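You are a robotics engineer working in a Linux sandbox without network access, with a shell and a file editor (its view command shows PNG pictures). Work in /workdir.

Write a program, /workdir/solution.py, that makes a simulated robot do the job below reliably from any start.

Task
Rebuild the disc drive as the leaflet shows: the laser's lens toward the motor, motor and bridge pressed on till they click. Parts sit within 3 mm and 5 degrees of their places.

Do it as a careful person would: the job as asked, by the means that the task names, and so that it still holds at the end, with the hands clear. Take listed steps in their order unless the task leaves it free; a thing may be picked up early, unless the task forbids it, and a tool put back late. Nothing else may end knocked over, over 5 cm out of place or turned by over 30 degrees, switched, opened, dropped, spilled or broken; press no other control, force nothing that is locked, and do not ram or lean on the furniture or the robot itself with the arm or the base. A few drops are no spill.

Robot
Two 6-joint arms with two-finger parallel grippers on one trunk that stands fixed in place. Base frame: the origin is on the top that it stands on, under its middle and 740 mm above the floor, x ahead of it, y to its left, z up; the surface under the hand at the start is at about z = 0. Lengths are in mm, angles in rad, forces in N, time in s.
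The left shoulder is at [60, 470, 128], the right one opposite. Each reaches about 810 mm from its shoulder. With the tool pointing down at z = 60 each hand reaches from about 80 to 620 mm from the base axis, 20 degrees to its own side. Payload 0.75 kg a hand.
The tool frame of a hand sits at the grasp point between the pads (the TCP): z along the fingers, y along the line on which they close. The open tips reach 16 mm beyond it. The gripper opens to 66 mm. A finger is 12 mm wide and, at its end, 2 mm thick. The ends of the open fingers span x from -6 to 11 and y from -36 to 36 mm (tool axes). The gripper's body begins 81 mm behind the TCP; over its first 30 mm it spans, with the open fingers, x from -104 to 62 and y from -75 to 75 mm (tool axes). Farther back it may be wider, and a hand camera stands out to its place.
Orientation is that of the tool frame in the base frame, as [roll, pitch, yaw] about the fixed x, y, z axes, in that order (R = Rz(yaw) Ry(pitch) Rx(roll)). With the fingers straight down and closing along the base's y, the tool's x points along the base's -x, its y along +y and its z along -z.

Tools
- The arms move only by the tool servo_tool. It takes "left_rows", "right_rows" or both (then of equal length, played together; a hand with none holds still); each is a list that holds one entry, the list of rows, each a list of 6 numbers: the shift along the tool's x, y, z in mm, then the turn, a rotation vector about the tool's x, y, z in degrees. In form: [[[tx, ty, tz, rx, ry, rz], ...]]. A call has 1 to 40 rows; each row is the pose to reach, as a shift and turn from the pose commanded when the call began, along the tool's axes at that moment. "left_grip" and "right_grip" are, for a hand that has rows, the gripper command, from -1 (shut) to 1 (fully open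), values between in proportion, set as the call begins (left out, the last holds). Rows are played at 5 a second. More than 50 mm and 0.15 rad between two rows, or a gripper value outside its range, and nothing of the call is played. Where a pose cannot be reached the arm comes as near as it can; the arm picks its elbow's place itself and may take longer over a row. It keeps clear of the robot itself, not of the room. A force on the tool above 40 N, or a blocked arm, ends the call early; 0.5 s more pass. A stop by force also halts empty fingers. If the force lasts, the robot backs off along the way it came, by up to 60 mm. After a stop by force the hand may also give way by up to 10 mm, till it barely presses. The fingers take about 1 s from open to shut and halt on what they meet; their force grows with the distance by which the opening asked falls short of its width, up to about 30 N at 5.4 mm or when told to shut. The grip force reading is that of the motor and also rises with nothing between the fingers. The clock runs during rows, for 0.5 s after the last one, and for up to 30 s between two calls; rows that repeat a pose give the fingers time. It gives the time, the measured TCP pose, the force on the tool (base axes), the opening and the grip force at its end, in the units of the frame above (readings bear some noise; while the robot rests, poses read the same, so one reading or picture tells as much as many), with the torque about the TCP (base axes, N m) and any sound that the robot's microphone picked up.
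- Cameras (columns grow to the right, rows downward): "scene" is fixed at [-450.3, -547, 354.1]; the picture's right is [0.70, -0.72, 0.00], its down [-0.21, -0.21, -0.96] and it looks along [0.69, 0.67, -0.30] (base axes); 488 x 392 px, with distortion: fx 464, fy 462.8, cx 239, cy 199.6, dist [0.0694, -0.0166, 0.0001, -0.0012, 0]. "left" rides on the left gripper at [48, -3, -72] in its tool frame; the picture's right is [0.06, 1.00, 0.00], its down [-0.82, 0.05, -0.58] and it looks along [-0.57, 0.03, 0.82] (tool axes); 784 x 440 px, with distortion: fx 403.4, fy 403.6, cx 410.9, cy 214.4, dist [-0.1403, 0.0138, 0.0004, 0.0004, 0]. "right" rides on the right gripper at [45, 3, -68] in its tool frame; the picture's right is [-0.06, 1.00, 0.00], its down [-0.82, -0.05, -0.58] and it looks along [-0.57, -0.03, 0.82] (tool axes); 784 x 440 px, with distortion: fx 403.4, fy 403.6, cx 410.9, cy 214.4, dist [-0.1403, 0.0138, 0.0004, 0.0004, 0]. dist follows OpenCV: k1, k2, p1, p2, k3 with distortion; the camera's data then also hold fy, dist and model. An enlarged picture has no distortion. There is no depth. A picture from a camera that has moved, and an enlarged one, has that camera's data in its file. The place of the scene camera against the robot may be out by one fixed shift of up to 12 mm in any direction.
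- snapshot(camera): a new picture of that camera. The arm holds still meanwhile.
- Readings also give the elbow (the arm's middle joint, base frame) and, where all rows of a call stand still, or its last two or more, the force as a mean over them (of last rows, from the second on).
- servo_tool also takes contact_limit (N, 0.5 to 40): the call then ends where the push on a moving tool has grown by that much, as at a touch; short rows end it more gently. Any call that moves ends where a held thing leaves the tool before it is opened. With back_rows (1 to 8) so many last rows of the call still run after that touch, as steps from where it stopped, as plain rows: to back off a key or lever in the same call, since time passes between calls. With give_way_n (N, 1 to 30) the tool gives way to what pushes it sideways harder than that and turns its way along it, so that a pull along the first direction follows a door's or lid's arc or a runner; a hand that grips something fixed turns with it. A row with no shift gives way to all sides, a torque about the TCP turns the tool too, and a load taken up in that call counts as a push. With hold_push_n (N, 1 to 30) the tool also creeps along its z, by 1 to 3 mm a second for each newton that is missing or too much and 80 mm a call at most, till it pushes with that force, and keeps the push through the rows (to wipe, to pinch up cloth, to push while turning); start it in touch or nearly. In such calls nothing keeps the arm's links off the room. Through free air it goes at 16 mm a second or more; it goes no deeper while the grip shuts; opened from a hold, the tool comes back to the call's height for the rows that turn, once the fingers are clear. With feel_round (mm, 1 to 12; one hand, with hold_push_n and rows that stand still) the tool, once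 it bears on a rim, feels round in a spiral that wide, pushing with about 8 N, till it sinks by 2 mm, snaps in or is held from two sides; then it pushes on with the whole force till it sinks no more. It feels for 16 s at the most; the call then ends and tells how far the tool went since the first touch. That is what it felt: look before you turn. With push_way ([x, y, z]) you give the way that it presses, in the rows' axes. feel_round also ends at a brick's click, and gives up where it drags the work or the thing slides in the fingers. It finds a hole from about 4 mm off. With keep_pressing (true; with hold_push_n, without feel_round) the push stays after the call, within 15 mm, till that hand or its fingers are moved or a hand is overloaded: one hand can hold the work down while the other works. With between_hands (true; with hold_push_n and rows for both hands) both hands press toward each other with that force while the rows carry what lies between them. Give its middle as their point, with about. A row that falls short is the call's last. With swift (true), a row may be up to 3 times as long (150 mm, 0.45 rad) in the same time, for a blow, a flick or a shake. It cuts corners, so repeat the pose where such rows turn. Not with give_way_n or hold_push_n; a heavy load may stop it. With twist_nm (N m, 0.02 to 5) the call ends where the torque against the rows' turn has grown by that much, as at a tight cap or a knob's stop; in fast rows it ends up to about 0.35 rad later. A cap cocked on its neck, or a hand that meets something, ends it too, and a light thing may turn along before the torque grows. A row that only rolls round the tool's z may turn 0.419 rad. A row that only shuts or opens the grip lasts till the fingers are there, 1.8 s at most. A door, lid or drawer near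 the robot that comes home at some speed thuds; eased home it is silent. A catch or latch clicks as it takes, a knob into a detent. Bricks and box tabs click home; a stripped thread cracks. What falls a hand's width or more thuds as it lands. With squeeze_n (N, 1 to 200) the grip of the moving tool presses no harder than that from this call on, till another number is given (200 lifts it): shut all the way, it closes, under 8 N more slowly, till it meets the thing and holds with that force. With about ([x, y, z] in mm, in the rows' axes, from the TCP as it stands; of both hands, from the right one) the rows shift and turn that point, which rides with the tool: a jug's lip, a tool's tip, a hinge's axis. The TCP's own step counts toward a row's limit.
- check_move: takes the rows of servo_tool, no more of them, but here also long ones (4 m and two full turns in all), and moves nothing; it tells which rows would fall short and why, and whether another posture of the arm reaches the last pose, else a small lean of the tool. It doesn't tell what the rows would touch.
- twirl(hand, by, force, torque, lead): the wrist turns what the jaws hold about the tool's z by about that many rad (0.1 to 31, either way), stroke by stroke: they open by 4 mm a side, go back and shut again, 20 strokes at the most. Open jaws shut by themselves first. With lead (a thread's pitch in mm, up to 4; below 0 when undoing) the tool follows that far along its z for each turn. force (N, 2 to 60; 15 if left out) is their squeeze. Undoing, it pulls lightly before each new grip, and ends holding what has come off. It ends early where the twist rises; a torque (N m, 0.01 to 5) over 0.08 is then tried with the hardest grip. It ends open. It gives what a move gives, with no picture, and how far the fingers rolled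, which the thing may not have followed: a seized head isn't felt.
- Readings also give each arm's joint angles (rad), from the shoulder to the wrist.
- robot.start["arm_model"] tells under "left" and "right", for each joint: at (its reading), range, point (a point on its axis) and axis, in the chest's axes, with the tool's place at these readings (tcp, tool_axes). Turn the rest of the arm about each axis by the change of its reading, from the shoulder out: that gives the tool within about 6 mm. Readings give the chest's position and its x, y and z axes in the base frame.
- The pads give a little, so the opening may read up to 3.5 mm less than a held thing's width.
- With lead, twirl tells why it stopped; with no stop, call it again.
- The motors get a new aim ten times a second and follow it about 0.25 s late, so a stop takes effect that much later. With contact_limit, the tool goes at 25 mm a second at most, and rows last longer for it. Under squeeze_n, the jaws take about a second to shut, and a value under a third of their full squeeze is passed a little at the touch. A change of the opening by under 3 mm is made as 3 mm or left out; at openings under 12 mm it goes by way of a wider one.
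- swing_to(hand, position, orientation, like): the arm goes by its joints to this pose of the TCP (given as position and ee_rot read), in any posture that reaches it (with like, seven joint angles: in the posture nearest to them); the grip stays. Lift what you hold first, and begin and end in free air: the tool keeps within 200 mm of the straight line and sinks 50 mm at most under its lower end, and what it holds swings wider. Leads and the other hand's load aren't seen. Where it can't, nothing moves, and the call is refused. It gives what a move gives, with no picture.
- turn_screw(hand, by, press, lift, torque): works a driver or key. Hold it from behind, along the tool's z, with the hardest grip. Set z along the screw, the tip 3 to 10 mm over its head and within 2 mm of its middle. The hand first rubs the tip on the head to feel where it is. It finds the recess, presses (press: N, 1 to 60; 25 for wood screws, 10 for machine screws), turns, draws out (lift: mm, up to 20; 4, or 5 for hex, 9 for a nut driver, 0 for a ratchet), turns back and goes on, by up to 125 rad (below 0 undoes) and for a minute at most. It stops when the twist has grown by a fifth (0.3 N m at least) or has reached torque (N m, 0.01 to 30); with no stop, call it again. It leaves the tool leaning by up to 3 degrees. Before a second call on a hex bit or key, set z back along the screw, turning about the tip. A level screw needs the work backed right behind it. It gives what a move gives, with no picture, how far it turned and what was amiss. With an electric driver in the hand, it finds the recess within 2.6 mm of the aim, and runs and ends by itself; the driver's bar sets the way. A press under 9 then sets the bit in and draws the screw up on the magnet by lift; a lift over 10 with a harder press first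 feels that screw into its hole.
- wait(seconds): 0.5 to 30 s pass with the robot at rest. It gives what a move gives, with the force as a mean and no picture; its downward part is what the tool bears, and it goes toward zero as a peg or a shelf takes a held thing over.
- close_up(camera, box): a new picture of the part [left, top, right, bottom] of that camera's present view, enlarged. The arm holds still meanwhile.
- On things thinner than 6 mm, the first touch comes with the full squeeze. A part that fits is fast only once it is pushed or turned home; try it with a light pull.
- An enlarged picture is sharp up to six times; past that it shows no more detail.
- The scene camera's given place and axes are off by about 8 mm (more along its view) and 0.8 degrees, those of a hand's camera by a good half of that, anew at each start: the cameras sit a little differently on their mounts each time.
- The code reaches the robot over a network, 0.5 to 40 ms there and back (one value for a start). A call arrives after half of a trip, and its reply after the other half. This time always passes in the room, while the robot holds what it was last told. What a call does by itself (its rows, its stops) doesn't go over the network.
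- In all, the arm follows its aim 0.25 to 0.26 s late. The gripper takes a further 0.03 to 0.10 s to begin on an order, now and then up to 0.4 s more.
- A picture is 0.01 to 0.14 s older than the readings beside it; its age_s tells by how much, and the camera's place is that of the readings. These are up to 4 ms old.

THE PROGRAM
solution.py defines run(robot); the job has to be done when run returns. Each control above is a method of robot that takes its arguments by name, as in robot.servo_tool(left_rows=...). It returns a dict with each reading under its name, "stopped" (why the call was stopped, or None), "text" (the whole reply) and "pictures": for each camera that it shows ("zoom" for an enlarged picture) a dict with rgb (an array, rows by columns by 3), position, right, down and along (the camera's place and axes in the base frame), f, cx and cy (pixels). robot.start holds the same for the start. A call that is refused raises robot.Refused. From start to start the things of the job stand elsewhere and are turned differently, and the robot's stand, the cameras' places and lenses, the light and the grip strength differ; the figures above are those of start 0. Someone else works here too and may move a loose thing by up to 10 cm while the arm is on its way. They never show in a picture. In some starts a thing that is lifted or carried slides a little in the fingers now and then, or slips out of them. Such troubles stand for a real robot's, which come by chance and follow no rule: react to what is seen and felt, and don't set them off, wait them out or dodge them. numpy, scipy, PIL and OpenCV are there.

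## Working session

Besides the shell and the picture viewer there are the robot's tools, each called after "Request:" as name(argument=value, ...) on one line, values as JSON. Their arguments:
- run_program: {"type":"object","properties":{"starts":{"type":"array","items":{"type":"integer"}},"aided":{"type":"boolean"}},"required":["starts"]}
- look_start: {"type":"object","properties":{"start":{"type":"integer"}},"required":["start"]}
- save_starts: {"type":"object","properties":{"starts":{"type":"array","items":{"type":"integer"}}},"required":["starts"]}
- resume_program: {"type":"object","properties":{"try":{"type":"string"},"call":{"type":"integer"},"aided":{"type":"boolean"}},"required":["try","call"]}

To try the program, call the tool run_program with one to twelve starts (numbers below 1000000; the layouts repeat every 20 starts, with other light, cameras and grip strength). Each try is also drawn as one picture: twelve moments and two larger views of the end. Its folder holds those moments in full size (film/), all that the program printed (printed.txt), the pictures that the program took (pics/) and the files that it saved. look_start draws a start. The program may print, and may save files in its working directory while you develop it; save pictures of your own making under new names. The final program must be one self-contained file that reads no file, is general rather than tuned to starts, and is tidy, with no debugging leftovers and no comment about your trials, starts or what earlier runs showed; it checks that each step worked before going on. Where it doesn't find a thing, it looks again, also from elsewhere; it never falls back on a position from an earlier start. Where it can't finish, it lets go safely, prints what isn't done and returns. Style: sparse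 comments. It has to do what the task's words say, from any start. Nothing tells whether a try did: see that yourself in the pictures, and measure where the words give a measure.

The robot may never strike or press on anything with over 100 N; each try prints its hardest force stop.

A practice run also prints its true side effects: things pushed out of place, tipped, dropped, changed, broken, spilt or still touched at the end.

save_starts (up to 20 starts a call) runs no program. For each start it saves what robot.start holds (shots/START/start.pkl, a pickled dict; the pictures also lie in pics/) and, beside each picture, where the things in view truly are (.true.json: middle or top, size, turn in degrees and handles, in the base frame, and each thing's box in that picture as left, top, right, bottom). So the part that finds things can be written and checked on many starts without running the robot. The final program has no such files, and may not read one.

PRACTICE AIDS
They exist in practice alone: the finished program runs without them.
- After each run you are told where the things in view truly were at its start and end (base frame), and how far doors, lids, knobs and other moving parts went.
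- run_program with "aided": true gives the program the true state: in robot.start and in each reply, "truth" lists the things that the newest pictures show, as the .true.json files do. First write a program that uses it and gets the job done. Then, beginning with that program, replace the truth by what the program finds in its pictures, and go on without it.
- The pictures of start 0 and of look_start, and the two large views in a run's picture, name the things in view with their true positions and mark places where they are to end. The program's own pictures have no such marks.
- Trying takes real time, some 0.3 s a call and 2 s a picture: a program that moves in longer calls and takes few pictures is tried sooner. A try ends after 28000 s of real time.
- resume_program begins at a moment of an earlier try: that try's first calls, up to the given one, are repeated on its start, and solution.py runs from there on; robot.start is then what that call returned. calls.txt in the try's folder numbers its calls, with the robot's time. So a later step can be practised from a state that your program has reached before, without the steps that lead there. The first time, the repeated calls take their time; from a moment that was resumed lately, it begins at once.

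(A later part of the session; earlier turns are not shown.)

```bash
cd /workdir && cat src/d_hand.py src/e_world.py
```

```text
from b_parts import *
from c_arm import *

# ---------------------------------------------------------------- hands and their cameras

TIP = np.array([2.8, 0.0, 16.0])
MODEL_NOISE = np.linalg.inv(belief(0.6, 0.2))


def finger_edges(opening):
    lines = []
    for s in SIDES:
        inner, outer, far, near_root, far_root = [(x, s * (opening / 2 + y), z) for x, y, z in (
            (7.64, 0.09, 16), (7.64, 1.65, 16), (-2.06, -0.13, 15.5), (13.66, 14.66, -14), (-20.14, 4.94, -34))]
        lines += [(outer, near_root), (inner, far), (far, far_root), (inner, outer)]
    return Shape(lines=lines, step=1.0)


def hand_solids(opening, stroke=0.0):
    """A finger over its closing stroke, its root, the camera and the body, as half spaces n . (x, |y|, z) <= d."""
    def box(x0, x1, y0, y1, z0, z1):
        return [(-1, 0, 0, -x0), (1, 0, 0, x1), (0, -1, 0, -y0), (0, 1, 0, y1), (0, 0, -1, -z0), (0, 0, 1, z1)]
    w = opening / 2
    finger = [(0, 0, 1, 16), (0, 0, -1, 81), (0, -1, -0.1, stroke - w - 1.5), (0, 1, 0.434, w + 8.6), (1, 0, 0.2, 10.9), (-1, 0, 0.365, 7.9)]
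    planes = np.array([finger, box(-35, 24.5, w + 3.5, w + 25, -81, -42.5), box(25, 80, -27, 27, -100, -56),
                       box(-104, 62, -75, 75, -150, -81)], float)
    return planes / np.linalg.norm(planes[..., :3], axis=-1, keepdims=True)


class View:
    """A picture with the camera's and the tool's pose in the bench frame."""

    def __init__(self, picture, camera, tool):
        self.picture, self.camera, self.tool = picture, camera, tool
        self.back = inv(camera)
        self.anchored, self.height_doubt = False, 3.0

    def shows(self, P, margin=3):
        return self.picture.shows(apply(self.back, P).reshape(-1, 3), margin)

    def blanked(self, things):
        """The same view with these things painted out."""
        view = copy(self)
        view.picture, covered = copy(self.picture), np.uint8(self.picture.covered)
        for C in (apply(self.back, thing.cloud()) for thing in things):
            if C[:, 2].min() > 20:
                cv2.fillConvexPoly(covered, cv2.convexHull(np.int32(self.picture.project(C))), 1)
        view.picture.covered = covered > 0
        return view

    def occluders(self, things):
        return [(thing.kind.shape, self.back @ thing.T, 0.6) for thing in things]


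class Hand(Arm):
    """An arm in the bench frame. What it sees of the bench calibrates its joints; its fingers calibrate its camera."""

    def __init__(self, robot, side):
        super().__init__(robot, side)
        first = Picture(robot.start["pictures"][side])
        self.given_mount = self.mount = inv(self.read) @ first.given
        self.finger_fits = []
        u, v = np.meshgrid(np.arange(1.5, first.width, 4), np.arange(1.5, first.height, 4))
        self.rays = first.rays(np.dstack([u, v])).reshape(*u.shape, 3)
        self.cast, self.open_picture = first.cast, first
        first.covered = self._cover(first)
        # The bench's pose, the joints' offsets, the tool's offset, and the give of shoulder and elbow.
        self.expected = np.r_[275.0, np.zeros(19)]
        self.spread = np.r_[90, 90, 4, np.radians([0.3, 0.3, 2] + [2.2] * 6), [1.5] * 3, np.radians([0.5] * 3 + [0.8] * 2)]
        self.x, self.covariance = self.expected.copy(), np.diag(self.spread ** 2)
        self.sightings = []
        self.anchor, self.residual = np.eye(4), np.zeros(6)
        self.barred, self.faults = [], 0

    def offsets(self, q, x):
        return x[6:12] + np.r_[0, x[18:] * levers(q), 0, 0, 0]

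    def model(self, q, x):
        return inv(moved(np.eye(4), x[:6])) @ self.forward(q + self.offsets(q, x)) @ moved(np.eye(4), x[12:18]) @ self.mount

    def local(self, camera):
        """What the last sighting showed beyond the model; it holds only nearby."""
        return self.residual * np.exp(-np.sum((gap(camera, self.anchor) * [1, 1, 1, 150, 150, 150]) ** 2) / 150 ** 2)

    def camera(self):
        C = self.model(self.q, self.x)
        return moved(C, self.local(C))

    def tool(self):
        return self.camera() @ inv(self.mount)

    def from_base(self):
        return inv(moved(np.eye(4), self.x[:6]))

    def posture(self, T):
        """The joint readings at which the tool is at T, or None if it can't get there."""
        C = T @ self.mount
        C = moved(C, -self.local(C))
        wanted = moved(np.eye(4), self.x[:6]) @ C @ inv(moved(np.eye(4), self.x[12:18]) @ self.mount)
        true = self.joints(wanted)
        q = true - self.offsets(true - self.offsets(true, self.x), self.x)
        return q if true[2] > 0.3 and (q > LOWEST).all() and (q < HIGHEST).all() else None

    def reading(self, T):
        q = self.posture(T)
        if q is None:
            raise NoWay("a pose is out of reach")
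        return self.forward(q)

    def bear(self, force, point):
        """Bears straight down with so many newtons at a point of the tool. The joints are soft, so each is led by its share."""
        heights = jacobian(lambda q: apply(self.model(q, self.x) @ inv(self.mount), point)[2:], self.q)[0]
        torques = -force * heights / 1000
        self.way = np.clip(torques, -1, 1)
        last, aim = self.command, self.forward(self.q + self.lead(self.q) + torques / STIFFNESS)
        n = 1 + int(np.linalg.norm(gap(aim, last)[:3]) / 6)
        return self.play([moved(last, gap(aim, last) * min(k / n, 1)) for k in range(1, n + 3)])

    def feel(self, force, width):
        """Lets the tool down and feels round under a light push until it sinks."""
        down = unit(gap(self.reading(raised(self.tool(), -10)), self.reading(self.tool()))[:3])
        self.play([self.command] * 5, hold_push_n=force, feel_round=width, push_way=(down @ self.command[:3, :3]).round(4).tolist())
        note("felt", self.stopped and self.stopped[25:90], self.force)  #dev
        self.command = self.read
        if not self.stopped:
            # Only a stop makes the commanded pose known again.
            self.carry_on(np.r_[30 * down, 0, 0, 0], 2.5, contact_limit=3)
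            note("synced", self.stopped and self.stopped[:60], self.force)  #dev

    def bar(self, T, width=0.15):
        """Keeps later plans away from a pose that could not be reached."""
        self.barred += [(q, width) for q in [self.posture(T)] if q is not None]

    def doubt(self):
        """The covariance of the camera's pose."""
        C = self.model(self.q, self.x)
        J = jacobian(lambda x: gap(self.model(self.q, x), C), self.x)
        return 2 * J @ self.covariance @ J.T + MODEL_NOISE

    def viewpoint(self, target, R, distance, above=16.0):
        """The tool pose with orientation R that shows the target so many degrees above the picture's middle."""
        ray = np.array([0, -np.sin(np.radians(above)), np.cos(np.radians(above))])
        return pose(R, target - R @ apply(self.mount, ray * distance))

    def look(self, things=(), holding=None):
        """Takes a picture; things may hide the bench, and so may the held (kind, pose in the tool frame)."""
        picture = Picture(self.robot.snapshot(camera=self.side)["pictures"][self.side])
        self.read = picture.given @ inv(self.given_mount)
        self.q = self.joints(self.read)
        if len(self.finger_fits) < 3 and self.opening > 60:
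            self._find_fingers(picture)
        picture.covered = self._cover(picture)
        picture.balance(self.cast)
        self.cast = picture.cast
        others = [(thing.kind.shape, inv(self.camera()) @ thing.T, 1.0) for thing in things]
        if holding:
            others.append((holding[0].shape, inv(self.mount) @ holding[1], 1.5))
        anchored = self._find_bench(picture, others)
        view = View(picture, self.camera(), self.tool())
        view.anchored, view.height_doubt = anchored, min(np.sqrt(self.doubt()[2, 2]), 4.0)
        if "NOTES" in globals(): NOTES.append(("view", len(LOG) - 1, self.side, view.camera, self.mount, self.opening, self.cast, anchored, view.height_doubt, [(t.kind.name, t.T, bool(t.seat), t.quality) for t in things]))  #dev
        return view

    def _find_fingers(self, picture):
        edges, guess, prior = finger_edges(self.opening), inv(self.given_mount), belief(6, 0.3)
        starts = [inv(self.mount)] if self.finger_fits else [
            locate(picture, edges, moved(guess, np.r_[0, 0, d, 0, 0, 0]), prior, 50, tries=2).T for d in (-12, -6, 0, 6, 12)]
        fit = max((refine(picture, edges, T, guess, prior, scales=(10, 6, 4, 2.5, 1.8)) for T in starts), key=lambda f: f.score)
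        note("fingers", self.side, round(fit.score, 2), inv(fit.T)[:3, 3].round(2))  #dev
        if fit.score > 0.72:
            self.finger_fits.append((fit.score, gap(inv(fit.T), self.given_mount)))
            scores, shifts = zip(*self.finger_fits)
            self.mount = moved(self.given_mount, np.average(shifts, 0, np.array(scores) ** 12))

    def _cover(self, picture):
        covered = np.zeros(self.rays.shape[:2], bool)
        for s in SIDES:
            eye, d = self.mount[:3, 3] * [1, s, 1], self.rays @ self.mount[:3, :3].T * [1, s, 1]
            for planes in hand_solids(self.opening)[:2]:
                rate = d @ planes[:, :3].T
                t = (planes[:, 3] - planes[:, :3] @ eye) / rate
                covered |= np.where(rate < 0, t, 0).max(-1) < np.where(rate > 0, t, np.inf).min(-1)
        covered = cv2.resize(np.uint8(covered), (picture.width, picture.height), interpolation=cv2.INTER_NEAREST)
        return cv2.dilate(covered, np.ones((9, 9))) > 0

    def _find_bench(self, picture, others):
        guess = inv(self.camera())
        A = jacobian(lambda x: gap(inv(moved(inv(guess), x)), guess), np.zeros(6))
        doubt = A @ self.doubt() @ A.T
        prior = np.linalg.inv(doubt)
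        shift = np.sqrt(np.trace(doubt[:2, :2]))
        pixels = shift * picture.f / max(guess[2, 3], 150)
        if pixels > 22 and picture.shows(apply(guess, CHASSIS.cloud)).mean() < 0.3:
            return False
        if pixels > 22:
            fit = self._search_chassis(picture, guess, min(2.5 * shift, 170))
            if fit.score > 0.45:
                fit = refine(picture, BENCH, fit.T, guess, prior / 4, others, (3, 1.8))
        elif pixels > 2:
            fit = locate(picture, BENCH, guess, prior, min(3 * pixels, 45), others, tries=2)
        else:
            fit = refine(picture, BENCH, guess, guess, prior, others)
        if len(self.sightings) < 5 or fit.score < 0.6:
            shaken = shake(picture, BENCH, fit.T if fit.count else guess, others, 8 if len(self.sightings) < 5 or fit.score < 0.45 else 2)
            if shaken.score > fit.score + 0.04:
                note("shaken", round(fit.score, 2), round(shaken.score, 2))  #dev
                fit = fittest([fit, refine(picture, BENCH, shaken.T, guess, prior / 4, others, (3, 1.8))])
        note("bench", self.side, round(pixels, 1), round(fit.score, 2), fit.count, gap(inv(fit.T), inv(guess))[:3].round(1))  #dev
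        if fit.score < 0.45 or fit.count < 60:
            return False
        A = jacobian(lambda x: gap(inv(moved(inv(fit.T), x)), fit.T), np.zeros(6))
        H = A.T @ fit.information @ A
        sighting = (self.q, inv(fit.T), H @ np.linalg.inv(np.eye(6) + MODEL_NOISE @ H))
        self.sightings.append(sighting)
        self._calibrate()
        if fit.score > 0.6 and fit.count > 400 and np.linalg.norm(gap(inv(fit.T), self.model(self.q, self.x))[:3]) > 4:
            note("recalibrating")  #dev
            self.sightings = [(q, seen, W / 50) for q, seen, W in self.sightings[-5:-1]] + [sighting]
            self._calibrate()
        self.anchor = self.model(self.q, self.x)
        self.residual = gap(inv(fit.T), self.anchor)
        return True

    def _search_chassis(self, picture, guess, reach):
        starts = [guess]
        for reach in (reach, 12):
            middle = starts[0]
            poses = [middle @ pose(spin(a)) for a in (-9, -4.5, 0, 4.5, 9)]
            poses = [moved(T, np.r_[T[:3, 3] * k, 0, 0, 0]) for T in poses for k in (0, -0.07, 0.07)]
            starts = [T for _, T in match(picture, CHASSIS, poses, reach)[:3]]
        fits = [locate(picture, CHASSIS, T, belief(20, 5), 14, tries=1) for T in starts]
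        return max((refine(picture, CHASSIS, f.T, f.T, belief(20, 5), scales=(8, 5, 3, 1.8)) for f in fits), key=lambda f: f.score)

    def _calibrate(self):
        for _ in range(4 if len(self.sightings) < 6 else 1):
            H = np.diag(self.spread ** -2.0)
            g = H @ (self.x - self.expected)
            for q, seen, W in self.sightings[:6] + self.sightings[6:][-30:]:
                miss = gap(self.model(q, self.x), seen)
                J = jacobian(lambda x: gap(self.model(q, x), seen), self.x)
                if len(self.sightings) > 5:
                    W = W / (1 + miss @ W @ miss / 40)
                H += J.T @ W @ J
                g += J.T @ W @ miss
            self.covariance = np.linalg.inv(H)
            self.x = self.x - self.covariance @ g
from d_hand import *

# ---------------------------------------------------------------- finding things

AREA = (-320, 230, -490, 430)
LEAFLET_FOOT, LEAFLET_SLOPE, LEAFLET_HEIGHT = 170.0, 193 / 265, 265.0


class Thing:
    def __init__(self, kind, T, quality=0.0):
        self.kind, self.T, self.quality = kind, T, quality
        self.merit = self.edges = self.colours = self.shown = 0.0
        self.seat, self.failures = None, 0

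    def middle(self):
        return apply(self.T, self.kind.shape.centre)

    def cloud(self):
        return apply(self.T, self.kind.shape.cloud)


def in_chassis(P):
    return (np.abs(P[..., :2]) < [88, 98]).all(-1)


def better(*things):
    return max(things, key=lambda t: t.quality)


def upended(kind, T):
    return T @ pose(rot([np.pi, 0, 0]), 2 * kind.shape.centre)


def levelled(kind, T):
    """For a round part, the same pose with its y axis level; the right way up if both ends are alike."""
    if kind is DAMPER and T[2, 2] < 0:
        T = upended(kind, T)
    if kind.period == 0 and tilt(T) > 3:
        T = T @ pose(about_z(np.arctan2(T[2, 1], T[2, 0])))
    return T


def rests(kind, upright):
    """Orientations in which a part may be found."""
    if upright:
        return [spin(a) for a in ([0] if kind.round else range(0, 360, 10 if kind.large else 15))]
    if kind.large:
        along, across = np.eye(3)[np.argsort(-np.ptp(kind.shape.cloud, axis=0))[:2]]
        slopes = [(roll, 0) for roll in (0, 22, -22, 44, -44, 66, -66)] + [(roll, pitch) for roll in (0, 25, -25) for pitch in (14, -14)]
        return [spin(a) @ rot(np.radians(pitch) * across) @ rot(np.radians(roll) * along) for a in range(0, 360, 8) for roll, pitch in slopes]
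    tipped = lambda way, angle: spin(way) @ about_y(np.radians(angle))
    if kind.round:
        angles = (30, 90) if kind is DAMPER else (18, 36, 65, 90, 125)
        return [tipped(w, a) for a in angles for w in range(0, 360, 20)] + [tipped(0, 180)]
    return ([tipped(w, 24) @ spin(a) for w in range(0, 360, 60) for a in range(0, 360, 20)] + [tipped(w, 180) for w in range(0, 360, 20)]
            + [tipped(w, 90) @ spin(a) for w in range(0, 360, 20) for a in range(0, 360, 90)])


class World:
    """What is known of the things on the bench."""

    def __init__(self):
        self.things = []
        self.duds, self.hints = [], {}
        self.leaflet_ys = np.arange(-300.0, 301, 15)

    def others(self, thing):
        return [t for t in self.things if t is not thing]

    def twins(self, kind, without=None):
        return [t for t in self.others(without) if t.kind is kind and (t.seat or t.quality > 0.55)]

    def ground(self, P, without=None):
        """The height of the table, the fixture or a fitted part under each point."""
        above = np.c_[np.reshape(P, (-1, 3))[:, :2], np.full(np.size(P) // 3, 200.0)]
        drop = np.minimum(BENCH.cast(above, -UP)[1], 200)
        for thing in self.others(without):
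            if thing.seat:
                drop = np.minimum(drop, thing.kind.shape.cast(apply(inv(thing.T), above), -thing.T[2, :3])[1])
        return 200 - drop

    def leaflet(self):
        z, y = np.meshgrid(np.arange(0, LEAFLET_HEIGHT + 1, 15), self.leaflet_ys)
        return np.c_[LEAFLET_FOOT + LEAFLET_SLOPE * z.ravel(), y.ravel(), z.ravel()]

    def trim_leaflet(self, view):
        """The leaflet does not stand where the table shows behind its foot."""
        y, z = np.meshgrid(self.leaflet_ys, [15, 25, 35.0])
        green = view.picture.paints(apply(view.back, np.dstack([LEAFLET_FOOT + LEAFLET_SLOPE * z, y, z])))[..., TABLE]
        self.leaflet_ys = self.leaflet_ys[(green.min(0) < 0.7) | (np.abs(self.leaflet_ys) < 120)]

    def spots(self, view, kind, inside):
        """Places in the picture that have about a part's colours and size, the likeliest first."""
        cell, level = 2.5, 10 + kind.shape.centre[2]
        if not hasattr(view, "plan"):
            x, y = np.meshgrid(np.arange(*AREA[:2], cell), np.arange(*AREA[2:], cell), indexing="ij")
            view.floor = np.dstack([x, y, np.full_like(x, 15)])
            view.plan = view.picture.paints(apply(view.back, view.floor))
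        paints = np.unique(kind.shape.paint)
        blob = np.zeros(view.plan.shape[:2], np.float32)
        bare = view.blanked(self.twins(kind)).shows(view.floor, 1).reshape(blob.shape)
        for group, size in [(paints, kind.size)] + [([p], kind.size / 2) for p in paints if p == ORANGE]:
            seen = np.minimum(view.plan[..., group].sum(-1), bare).astype(np.float32)
            inner, outer = (cv2.GaussianBlur(seen, (0, 0), k * size / cell) for k in (0.45, 1.5))
            blob = np.maximum(blob, inner - outer)
        peaks = (blob > 0.22) & (blob >= cv2.dilate(blob, np.ones((int(kind.size / cell) * 2 + 1,) * 2)))
        P = view.floor[peaks][np.argsort(-blob[peaks])]
        eye = view.camera[:3, 3]
        P = eye + (P - eye) * (level - eye[2]) / (15 - eye[2])
        on_leaflet = (P[:, 0] > LEAFLET_FOOT + 8) & (np.abs(P[:, 1:2] - self.leaflet_ys).min(1) < 10)
        return P[~on_leaflet & (inside | ~in_chassis(P)) & (np.linalg.norm(P - eye, axis=1) < 520)]

    def rested(self, view, kind, T, level):
        """T moved along the line of sight until the part lies on that level."""
        ray = apply(T, kind.shape.centre) - view.camera[:3, 3]
        return pose(T[:3, :3], T[:3, 3] + ray * (level - apply(T, kind.shape.cloud)[:, 2].min()) / ray[2])

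    def judge(self, view, kind, T, prior, others, thorough=False):
        """Fits a part from a guess (bench frame). Its quality counts both edges and colours."""
        guess, prior = view.back @ T, turned(prior, view.back)
        fits = [refine(view.picture, kind.shape, G, G, prior, others, (9, 5, 3, 1.8)) for G in kind.phases(guess)]
        if thorough:
            guess = guess if kind.period == 360 else fittest(fits).T
            fits.append(locate(view.picture, kind.shape, guess, prior, 14, others, 2, kind.depths))
        fit = fittest(fits)
        if fit.count < 20:
            return Thing(kind, T)
        thing = Thing(kind, levelled(kind, view.camera @ fit.T))
        thing.merit, thing.edges, thing.colours = fit.merit, fit.score, max(match(view.picture, kind.shape, [fit.T], 0)[0][0], 0)
        colours = max(thing.colours, np.interp(thing.colours, [0.1, 0.24], [0, 0.5]) * kind.large)
        thing.shown = fit.count / len(Outline(view.picture, kind.shape, fit.T, whole=True).P)
        lowest, under = thing.cloud()[:, 2].min(), self.ground(thing.cloud()[::9])
        astray = max(min(under.min(), FLOOR) - lowest, lowest - under.max()) - view.height_doubt - 3
        thing.quality = (thing.edges * np.sqrt(colours) * min(thing.shown / (0.5 if kind.large else 0.8), 1) - np.clip(0.03 * astray, 0, 0.15)
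                         - np.interp(tilt(thing.T), [6, 12, 90, 180], [0, 0.04, 0.08, 0.2]))
        return thing

    def hiders(self, view, without=None):
        return view.occluders(t for t in self.others(without) if t.seat) + [(CHASSIS, view.back, -1.0)]

    def recognise(self, view, kind, spot, reach, without=None, passes=(True, False)):
        """The part of that kind that best explains the picture within reach of the spot: upright, or else tipped."""
        view, others = view.blanked(self.twins(kind, without)), self.hiders(view, without)
        best = Thing(kind, pose(p=spot))
        if apply(view.back, spot)[2] < 40:
            return best
        for upright in passes:
            poses = [view.back @ pose(R, spot - R @ kind.shape.centre) for R in rests(kind, upright)]
            count, guesses = (1 if kind.round else 3) if upright else 5, []
            if upright or not kind.large:
                guesses = [T for score, T in match(view.picture, kind.shape, poses, reach)[:count] if score > 0.2]
                if kind.large:
                    guesses = [match(view.picture, kind.shape, [T @ pose(spin(a)) for a in range(-6, 7, 2)], 8)[0][1] for T in guesses]
            if in_chassis(spot) or (kind.large and not upright):
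                guesses += [T for score, T in sweep(view.picture, kind.shape, poses, reach)[:count] if score > 0.5]
            for T in (view.camera @ T for T in guesses):
                around = apply(T, kind.shape.centre) + kind.size * np.array([[0, 0, 0], [1, 0, 0], [-1, 0, 0], [0, 1, 0], [0, -1, 0]])
                levels = np.unique(self.ground(around, without).round())[:3]
                for level in np.unique(np.r_[levels, [STANDS] * kind.large]) if upright or in_chassis(spot) else levels[:1]:
                    prior = belief([6, 6, view.height_doubt + 0.7], [1, 1, 10]) if upright else belief([6, 6, 4], 15)
                    best = better(best, self.judge(view, kind, self.rested(view, kind, T, level), prior, others))
            if kind.large and best.edges > 0.3 and best.quality < 0.62:
                best = better(best, self.slid(view, best, others))
            if kind.period == 360 and best.quality > 0.15:
                best = better(best, self.judge(view, kind, best.T, belief(5, 4), others, thorough=True))
            if best.quality > (0.58 if kind.large else 0.7):
                break
        return best

    def slid(self, view, thing, others):
        """A long part looks much the same when shifted along its length or turned end for end, so those are tried too."""
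        kind = thing.kind
        length = np.ptp(kind.shape.cloud, axis=0)[:2]
        along, prior = np.eye(3)[np.argmax(length)], turned(belief(4, 3), view.back)
        guesses = [view.back @ thing.T @ pose(spin(a), d * along) for a in (0, 180) for d in np.arange(-0.3, 0.31, 0.04) * length.max()]
        fit = fittest(refine(view.picture, kind.shape, G, G, prior, others, (10, 5, 2)) for G in guesses)
        return self.judge(view, kind, view.camera @ fit.T, belief(4, 3), others)

    def settled(self, view, thing, without=None):
        """A slight tilt is hard to see, so a part that fits about as well lying level is taken to be level."""
        kind, T = thing.kind, thing.T
        if tilt(T) > 10:
            return thing
        R = onto(T[:3, 2], UP) @ T[:3, :3]
        level = pose(R, thing.middle() - R @ kind.shape.centre)
        floors = self.ground(thing.cloud()[::3], without)
        floor = floors[np.argmin(np.abs(floors - level[2, 3]))]
        doubt = view.height_doubt if abs(floor - level[2, 3]) < 4 + view.height_doubt else None
        level = self.judge(view, kind, self.rested(view, kind, level, floor) if doubt else level,
                           belief([4, 4, doubt or 4], [0.4, 0.4, 5]), self.hiders(view, without), thorough=True)
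        return level if level.merit > thing.merit - 0.07 else thing

    def review(self, view, without=None):
        """Forgets the loose parts that are plainly no longer where they were."""
        for thing in self.others(without):
            if thing.seat or not view.shows(thing.cloud()[::5], 10).all() or np.linalg.norm(thing.middle() - view.camera[:3, 3]) > 400:
                continue
            outline, bare = (Outline(view.picture, thing.kind.shape, view.back @ thing.T, hiders) for hiders in (
                view.occluders(self.others(thing)) + [(CHASSIS, view.back, 0.0)], ()))
            if len(outline.P) > 0.8 * len(bare.P) and match(view.picture, thing.kind.shape, [view.back @ thing.T], 10)[0][0] < 0.15:
                note("gone", thing.kind.name, describe(thing))  #dev
                self.things.remove(thing)

    def notice(self, view, inside=False):
        """Adds the missing parts that the picture shows."""
        self.trim_leaflet(view)
        for upright in (True, False):
            for kind in self.missing():
                spots = [(spot, 45 if kind.large else 18 if in_chassis(spot) else 8)
                         for spot in self.spots(view, kind, inside)[:kind.count + (4 if upright else 2)]]
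                if kind in self.hints and view.shows(self.hints[kind], 20).all():
                    spots.insert(0, (self.hints[kind], 60))
                for spot, reach in spots:
                    if reach < 60 and any(not t.seat and t.quality > (0.55 if upright else 0.45) and self.covers(t, spot) for t in self.things):
                        continue
                    thing = self.recognise(view, kind, spot, reach, passes=[upright])
                    if thing.quality > 0.3: note("  spot", kind.name, spot.round(), describe(thing))  #dev
                    if thing.quality > 0.38 and not any(k is kind and np.linalg.norm(thing.middle() - p) < 15 for k, p in self.duds):
                        self.add(self.settled(view, thing))

    @staticmethod
    def covers(thing, point):
        local = np.abs(apply(inv(thing.T), point) - thing.kind.shape.centre)
        return (local < np.ptp(thing.kind.shape.cloud, axis=0) / 2 + 5).all()

    def add(self, thing):
        rivals = [t for t in self.things if self.covers(t, thing.middle()) or self.covers(thing, t.middle())]
        rivals = [t for t in rivals if not t.seat or t.kind is thing.kind]
        if any(t.seat or t.quality >= thing.quality for t in rivals):
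            return
        self.things = [t for t in self.things if t not in rivals] + [thing]
        same = sorted((t for t in self.things if t.kind is thing.kind), key=lambda t: (not t.seat, -t.quality))
        self.things = [t for t in self.things if t not in same[thing.kind.count:]]

    def missing(self, least=0.5):
        return [k for k in sorted(KINDS, key=lambda k: not k.large) if sum(t.kind is k and (t.quality > least or bool(t.seat)) for t in self.things) < k.count]


def describe(t):  #dev
    return "%s yaw %.1f tilt %.1f q %.2f (e %.2f m %.2f c %.2f s %.2f)" % (t.T[:3, 3].round(1), np.degrees(np.arctan2(t.T[1, 0], t.T[0, 0])), tilt(t.T), t.quality, t.edges, t.merit, t.colours, getattr(t, "shown", 1))  #dev
```

```bash
cd /workdir && cat src/f_plan.py
```

```text
from e_world import *

# ---------------------------------------------------------------- planning

LEANS = (0, 10, -10, 17, -17, 24, -24, 31, -31, 38, -38)
ROOMY = 7.0
ELBOW_LIMIT = 520.0
PARKS = {"left": (330, 340, 230), "right": (230, -400, 250)}
CORNERS = np.array([(x, y, z) for x0, x1, y1, z in ((25, 80, 27, -56), (-104, 62, 75, -81)) for x in (x0, x1) for y in (-y1, y1)], float)


def column(middle, radius, bottom, top):
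    a, z = np.meshgrid(np.arange(0, 2 * np.pi, 9 / radius), np.arange(top, bottom - 1, -16))
    return np.c_[middle[0] + radius * np.cos(a.ravel()), middle[1] + radius * np.sin(a.ravel()), z.ravel()]


def thinned(P, cell=2.5):
    return P[np.unique(np.floor(P / cell) @ [1e6, 1e3, 1], return_index=True)[1]]


def box_planes(kind, G):
    """The box round a part that lies at G, as half spaces."""
    normals = np.vstack([G[:3, :3].T, -G[:3, :3].T])
    return np.c_[normals, (apply(G, kind.shape.cloud) @ normals.T).max(0)]


def depth_in(solids, P):
    """About how far the nearest point is outside the convex solids."""
    if not len(P):
        return 99.0
    return float((np.tensordot(P, solids[..., :3], (1, 2)) - solids[..., 3]).max(2).min())


def grip_pose(yaw, lean, tip):
    """The tool's pose in the frame of the part that it holds."""
    R = downward(yaw, lean)
    return pose(R, tip * UP - R @ TIP)


def backed(T, distance):
    return T @ pose(p=(0, 0, -distance))


class Plan:
    """A way to carry a part: the tool's pose at the pick, the part's pose once the fingers have shut, and its pose at the other end."""

    def __init__(self, cost, hand=None, width=0, pick=None, held=None, goal=None):
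        self.cost, self.hand, self.width, self.pick, self.held, self.goal = cost, hand, width, pick, held, goal


class Space:
    """The room that a hand has, with one thing left out."""

    def __init__(self, world, hand, without=None):
        self.world, self.hand, self.without = world, hand, without
        base = hand.from_base()
        self.shoulder = apply(base, hand.shoulder)
        self.mast = apply(base, np.zeros(3))
        idle = apply(base, PARKS["right" if hand.side == "left" else "left"])
        clouds = [BENCH.cloud[BENCH.cloud[:, 2] > 9], world.leaflet(), column(self.mast, 60, 0, 420), column(self.shoulder, 50, 80, 220),
                  column(self.shoulder, 110, 0, 80), column(idle, 90, idle[2] + 60, idle[2] + 250)]
        self.cloud = thinned(np.vstack(clouds + [t.cloud() for t in world.others(without)]))

    def clearance(self, T, opening, stroke=0.0, load=None, cloud=None):
        """Millimetres between the hand, with its load, and anything else."""
        cloud = self.cloud if cloud is None else cloud
        P = (cloud - T[:3, 3]) @ T[:3, :3]
        P = P[(np.abs(P - [-10, 0, -50]) < [130, 110, 130]).all(1)]
        solids = hand_solids(opening, stroke)
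        folded = np.c_[P[:, 0], np.abs(P[:, 1]), P[:, 2]]
        near = (np.abs(P[:, :2]) < [60, 80]).all(1)
        room = min(depth_in(solids[:2], folded[near]), depth_in(solids[2:], folded[P[:, 2] < -30]) - 4, apply(T, CORNERS)[:, 2].min() - 12)
        return room if load is None else min(room, depth_in(load[None], P))

    def footing(self, T, opening, stroke):
        """The height of the fingertips over what is under them."""
        tips = apply(T, [(x, s * (opening / 2 + y), 16) for x in (-4.5, 10.2) for s in SIDES for y in (4.2, -stroke)])
        return (tips[:, 2] - self.world.ground(tips, self.without)).min()

    def cramped(self, q):
        """Whether the forearm is at the mast, or the elbow at the wall on the left."""
        elbow, wrist, _ = self.hand.links(q + self.hand.offsets(q, self.hand.x))
        return np.hypot(*np.linspace(elbow, wrist, 5)[:, :2].T).min() < 115 or apply(self.hand.from_base(), elbow)[1] > ELBOW_LIMIT

    def strain(self, T):
        """How awkward a pose is for the arm; infinite if it is out of reach or the arm has no room."""
        q = self.hand.posture(T)
        if q is None or self.cramped(q) or any((np.abs(q - barred) < width).all() for barred, width in self.hand.barred):
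            return np.inf
        margin = np.minimum(q - LOWEST, HIGHEST - q)
        return 12 * np.maximum(0.2 - margin, 0).sum() + 6 * max(1.1 - q[2], 0) + 0.3 * abs(q[5])

    def cost(self, T, opening, stroke, headroom):
        """Grows as a pose gets tight or awkward."""
        strain = self.strain(T)
        if np.isfinite(strain):
            strain = max(strain, self.strain(raised(T, headroom)) - 1)
        if not np.isfinite(strain):
            return np.inf
        room = self.clearance(T, opening, stroke)
        footing = self.footing(T, opening, stroke)
        return strain + max(ROOMY - room, 0) + 6 * max(1 - room, 0) + 2 * max(2 - footing, 0) + 6 * max(-footing, 0)

    def admits(self, T):
        """Close to the shoulder the room is hard to foresee, so the robot is asked."""
        inward = (self.shoulder - T[:3, 3]) * [1, 1, 0]
        if np.linalg.norm(inward) > 240:
            return True
        q = self.hand.posture(pose(T[:3, :3], T[:3, 3] + 4 * unit(inward) - 2 * UP))
        if q is None or not self.hand.gets_to(q):
            self.hand.bar(T, 0.08)
            return False
        return True

    def ascent(self, E, height):
        """Stops that take the fingertips from E up to that height: straight up as far as the arm reaches, then drawing in or out."""
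        rise = max(height + 16 - E[2, 3], 0)
        top, inward = raised(E, rise), unit((self.shoulder - E[:3, 3]) * [1, 1, 0])
        if rise == 0 or self.hand.posture(top) is not None:
            return [top]
        lower = [raised(E, z) for z in np.arange(rise - 10, 0, -10)]
        drawn = [pose(top[:3, :3], top[:3, 3] + d * inward) for d in (25, -25, 50, -50, 80, -80, 120)]
        lower, drawn = ([S for S in stops if self.hand.posture(S) is not None][:1] for stops in (lower, drawn))
        return (lower or [E]) + drawn

    def way(self, T, opening, load=None, pace=35.0):
        """Joint places that lead to T: straight up, across at the lowest safe height, and straight down."""
        hand, here = self.hand, self.hand.tool()
        far = np.linalg.norm((T - here)[:2, 3])
        hub = self.shoulder + 330 * unit(-self.shoulder * [1, 1, 0] + [100, 0, 0])
        hub = pose(downward(np.degrees(np.arctan2(*(hub - self.shoulder)[1::-1]))), hub)
        plain = [(h, []) for h in (0, 50, 70, 90, 115, 150)] + [(h, [hub]) for h in (110, 160, 210)]
        detours = [(h, [pose(p=120 * spin(a)[0]) @ end]) for h in (55, 85) for end in (T, here) for a in range(0, 360, 45)]
        best, most = None, -4.0
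        for k, (height, vias) in enumerate(plain + detours):
            if k >= len(plain) and most > 1:
                break
            if height == 0 and far > 25 and min(here[2, 3], T[2, 3]) < 62:
                continue
            middle = [raised(via, height + 16 - via[2, 3]) for via in vias]
            postures = [hand.posture(S) for S in self.ascent(here, height) + middle + self.ascent(T, height)[::-1] + [T]]
            if any(q is None for q in postures[1:]):
                continue
            stops = [hand.read if q is None else hand.forward(q) for q in postures]
            across = hand.route(stops[1:-1], 20.0, start=stops[0])
            if any(((q < LOWEST - 0.04) | (q > HIGHEST + 0.04)).any() or self.cramped(q) for q in across[4:]):
                continue
            room = min(self.clearance(hand.model(q, hand.x) @ inv(hand.mount), opening, 0, load) for q in across)
            if room > most:
                path = hand.route(stops, np.minimum(pace, [18.0] + [pace] * (len(stops) - 2) + [18.0]))
                if hand.allows(path):
                    best, most = path, room
            if most > (14 if far > 25 else 1):
                break
        if best is None:
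            hand.bar(T)
            raise NoWay("there is no free way")
        return best


def grips(kind):
    """(yaw in the part's frame, width) of each way to close on a part."""
    if kind.round:
        return [(yaw, kind.grips[0][1]) for yaw in range(0, 360, 15)]
    return [(way + turn, width) for way, width in kind.grips for turn in (90, 270)]


def styles(kind, leans, makeshift):
    """(cost, lean, fingertip height, skew, shift along the part), the plainest first. A skewed grip rights the part as it shuts."""
    tips = list(zip((0, 0.7, 4), kind.tips))[:2 + makeshift]
    shifts = (0, 14, -14, 26, -26) if kind.large and makeshift else (0,)
    skews = (0, 12, -12, 24, -24) if makeshift else (0, 12, -12)
    return sorted((0.09 * abs(lean) + extra + 4 * bool(skew) + 0.15 * abs(skew) + 0.15 * abs(shift), lean, tip, skew, shift)
                  for lean in leans for extra, tip in tips for skew in skews for shift in shifts)


def open_for(width):
    return min(width + 14, 66)


def loosened(width):
    return min(width + 7, 64)


def plan_carry(world, hands, thing, goals, active, styles, keep=None, stay=0.0):
    """The cheapest way to carry a thing to one of the goals. goals(grip in the part's frame) gives (extra cost, pose) pairs.
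    keep is a tool pose that the hand in use is already near, and stay what it costs to leave it."""
    kind, best = thing.kind, Plan(np.inf)
    own = thinned(thing.cloud())
    frames = [thing.T] + [upended(kind, thing.T)] * int(kind is DAMPER and tilt(thing.T) > 55)
    for hand in sorted(hands, key=lambda h: h is not active):
        space = Space(world, hand, thing)
        for base, lean, tip, skew, shift in styles:
            base += (1.0 + stay) * (hand is not active) + 2.0 * hand.faults
            if base >= best.cost:
                break
            picks, rolled = [], pose(rot([np.radians(skew), 0, 0]), TIP) @ pose(p=-TIP)
            for frame in frames:
                for yaw, width in grips(kind):
                    grip = pose(p=shift * spin(yaw)[:, 0]) @ grip_pose(yaw, lean, tip + 5 * np.sin(np.radians(abs(lean))))
                    T, opening = frame @ grip @ rolled, open_for(width)
                    cost = base + 12 * abs(T[2, 1]) * (0.3 if skew else 1)
                    if keep is not None and hand is active:
                        cost += stay * min(np.linalg.norm(gap(T, keep) * [0.01, 0.01, 0, 1, 1, 1]) * 4, 1)
                    if cost >= best.cost or T[2, 2] > -0.7 or hand.posture(backed(T, 45)) is None:
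                        continue
                    cost += space.cost(T, opening, (opening - width) / 2, 40)
                    if cost < best.cost and space.clearance(T, opening, cloud=own) > 0.5:
                        picks.append((cost, width, grip, T))
            picks = (pick for pick in sorted(picks, key=lambda p: p[0]) if pick[0] < best.cost and space.admits(pick[-1]))
            for cost, width, grip, T in islice(picks, 1 if kind.round and tilt(thing.T) < 10 else 6):
                for extra, goal in goals(grip):
                    if cost + extra < best.cost:
                        place = goal @ grip
                        total = cost + extra + space.cost(place, loosened(width), 4, 45) + 0.25 * np.linalg.norm(gap(place, T)[3:])
                        if total < best.cost:
                            best = Plan(total, hand, width, T, T @ inv(grip), goal)
    return best


def seat_goals(seat):
    turns = range(0, 360, 15) if seat.kind.round else [0]
    return lambda grip: [(0.0, seat.T @ pose(spin(a))) for a in turns]


def resting_goals(world, thing):
    """Free places on the board, with the part as near upright as the grip allows."""
    kind = thing.kind
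    x, y = np.meshgrid(np.arange(-110.0, 111, 20), np.arange(-310.0, 311, 20))
    spots = np.c_[x.ravel(), y.ravel()]
    taken = np.vstack([BENCH.cloud[BENCH.cloud[:, 2] > 9]] + [t.cloud() for t in world.others(thing)])[::4, :2]
    room = np.linalg.norm(spots[:, None] - taken, axis=2).min(1) - kind.shape.radius
    room[in_chassis(spots)] = -99
    worth = np.minimum(room, 45) - 0.08 * np.linalg.norm(spots - [-20, np.copysign(200, thing.T[1, 3])], axis=1)
    spots = spots[np.argsort(-worth)[:2]]

    def goals(grip):
        found = []
        for lean in (0, 20, -20, 34, -34):
            for yaw in range(0, 360, 30):
                R = downward(yaw, lean) @ grip[:3, :3].T
                slope = tilt(pose(R))
                rights = slope < 33 or slope < tilt(thing.T) - 45
                if rights or abs(slope - tilt(thing.T)) < 15:
                    cost, low = 0.06 * abs(lean) + (0.1 * slope if rights else 25), (kind.shape.cloud @ R[2]).min()
                    found += [(cost + 0.4 * k, pose(R, np.r_[spot - (R @ kind.shape.centre)[:2], 8 - low])) for k, spot in enumerate(spots)]
        return sorted(found, key=lambda pair: pair[0])[:48]
    return goals


class Survey:
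    """Chooses views that show what has not been seen yet, nearest to a place first."""

    def __init__(self, world, focus, spread):
        x, y = np.meshgrid(np.arange(*AREA[:2], 25.0), np.arange(*AREA[2:], 25.0))
        self.world, self.P = world, np.c_[x.ravel(), y.ravel(), np.full(x.size, 12.0)]
        behind = (self.P[:, 0] > LEAFLET_FOOT) & (np.abs(self.P[:, 1]) < 130)
        self.worth = ~behind / (1 + (np.linalg.norm(self.P[:, :2] - focus[:2], axis=1) / spread) ** 4)

    def shown(self, picture, camera):
        C = apply(inv(camera), self.P)
        ray = self.P - camera[:3, 3]
        far = np.linalg.norm(ray, axis=1)
        return picture.shows(C, 22) * np.clip((480 - far) / 100, 0, 1) * np.clip((-ray[:, 2] / far - 0.5) / 0.2, 0, 1)

    def saw(self, view):
        self.worth *= 1 - 0.9 * self.shown(view.picture, view.camera)

    def next_view(self, hands, active):
        best = (0.0, None, None)
        chosen = np.argsort(-self.worth)[:120]
        targets = thinned(self.P[chosen], 70)
        for hand in hands:
            space, views = Space(self.world, hand), []
            for target in targets:
                outward = np.degrees(np.arctan2(*(target - space.shoulder)[1::-1]))
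                for turn in (0, 50, -50, 100, -100, 160):
                    for lean in (-14, 8):
                        T = hand.viewpoint(target, downward(outward + turn, lean), 270, 14)
                        gain = self.worth @ self.shown(hand.open_picture, T @ hand.mount)
                        views.append((gain * (1.0 if hand is active else 0.6) * (1 - abs(turn) / 900), T))
            for gain, T in sorted(views, key=lambda pair: -pair[0]):
                if gain <= best[0]:
                    break
                if space.strain(T) < 4 and space.clearance(T, 66) > 25:
                    best = (gain, hand, T)
        return best
```

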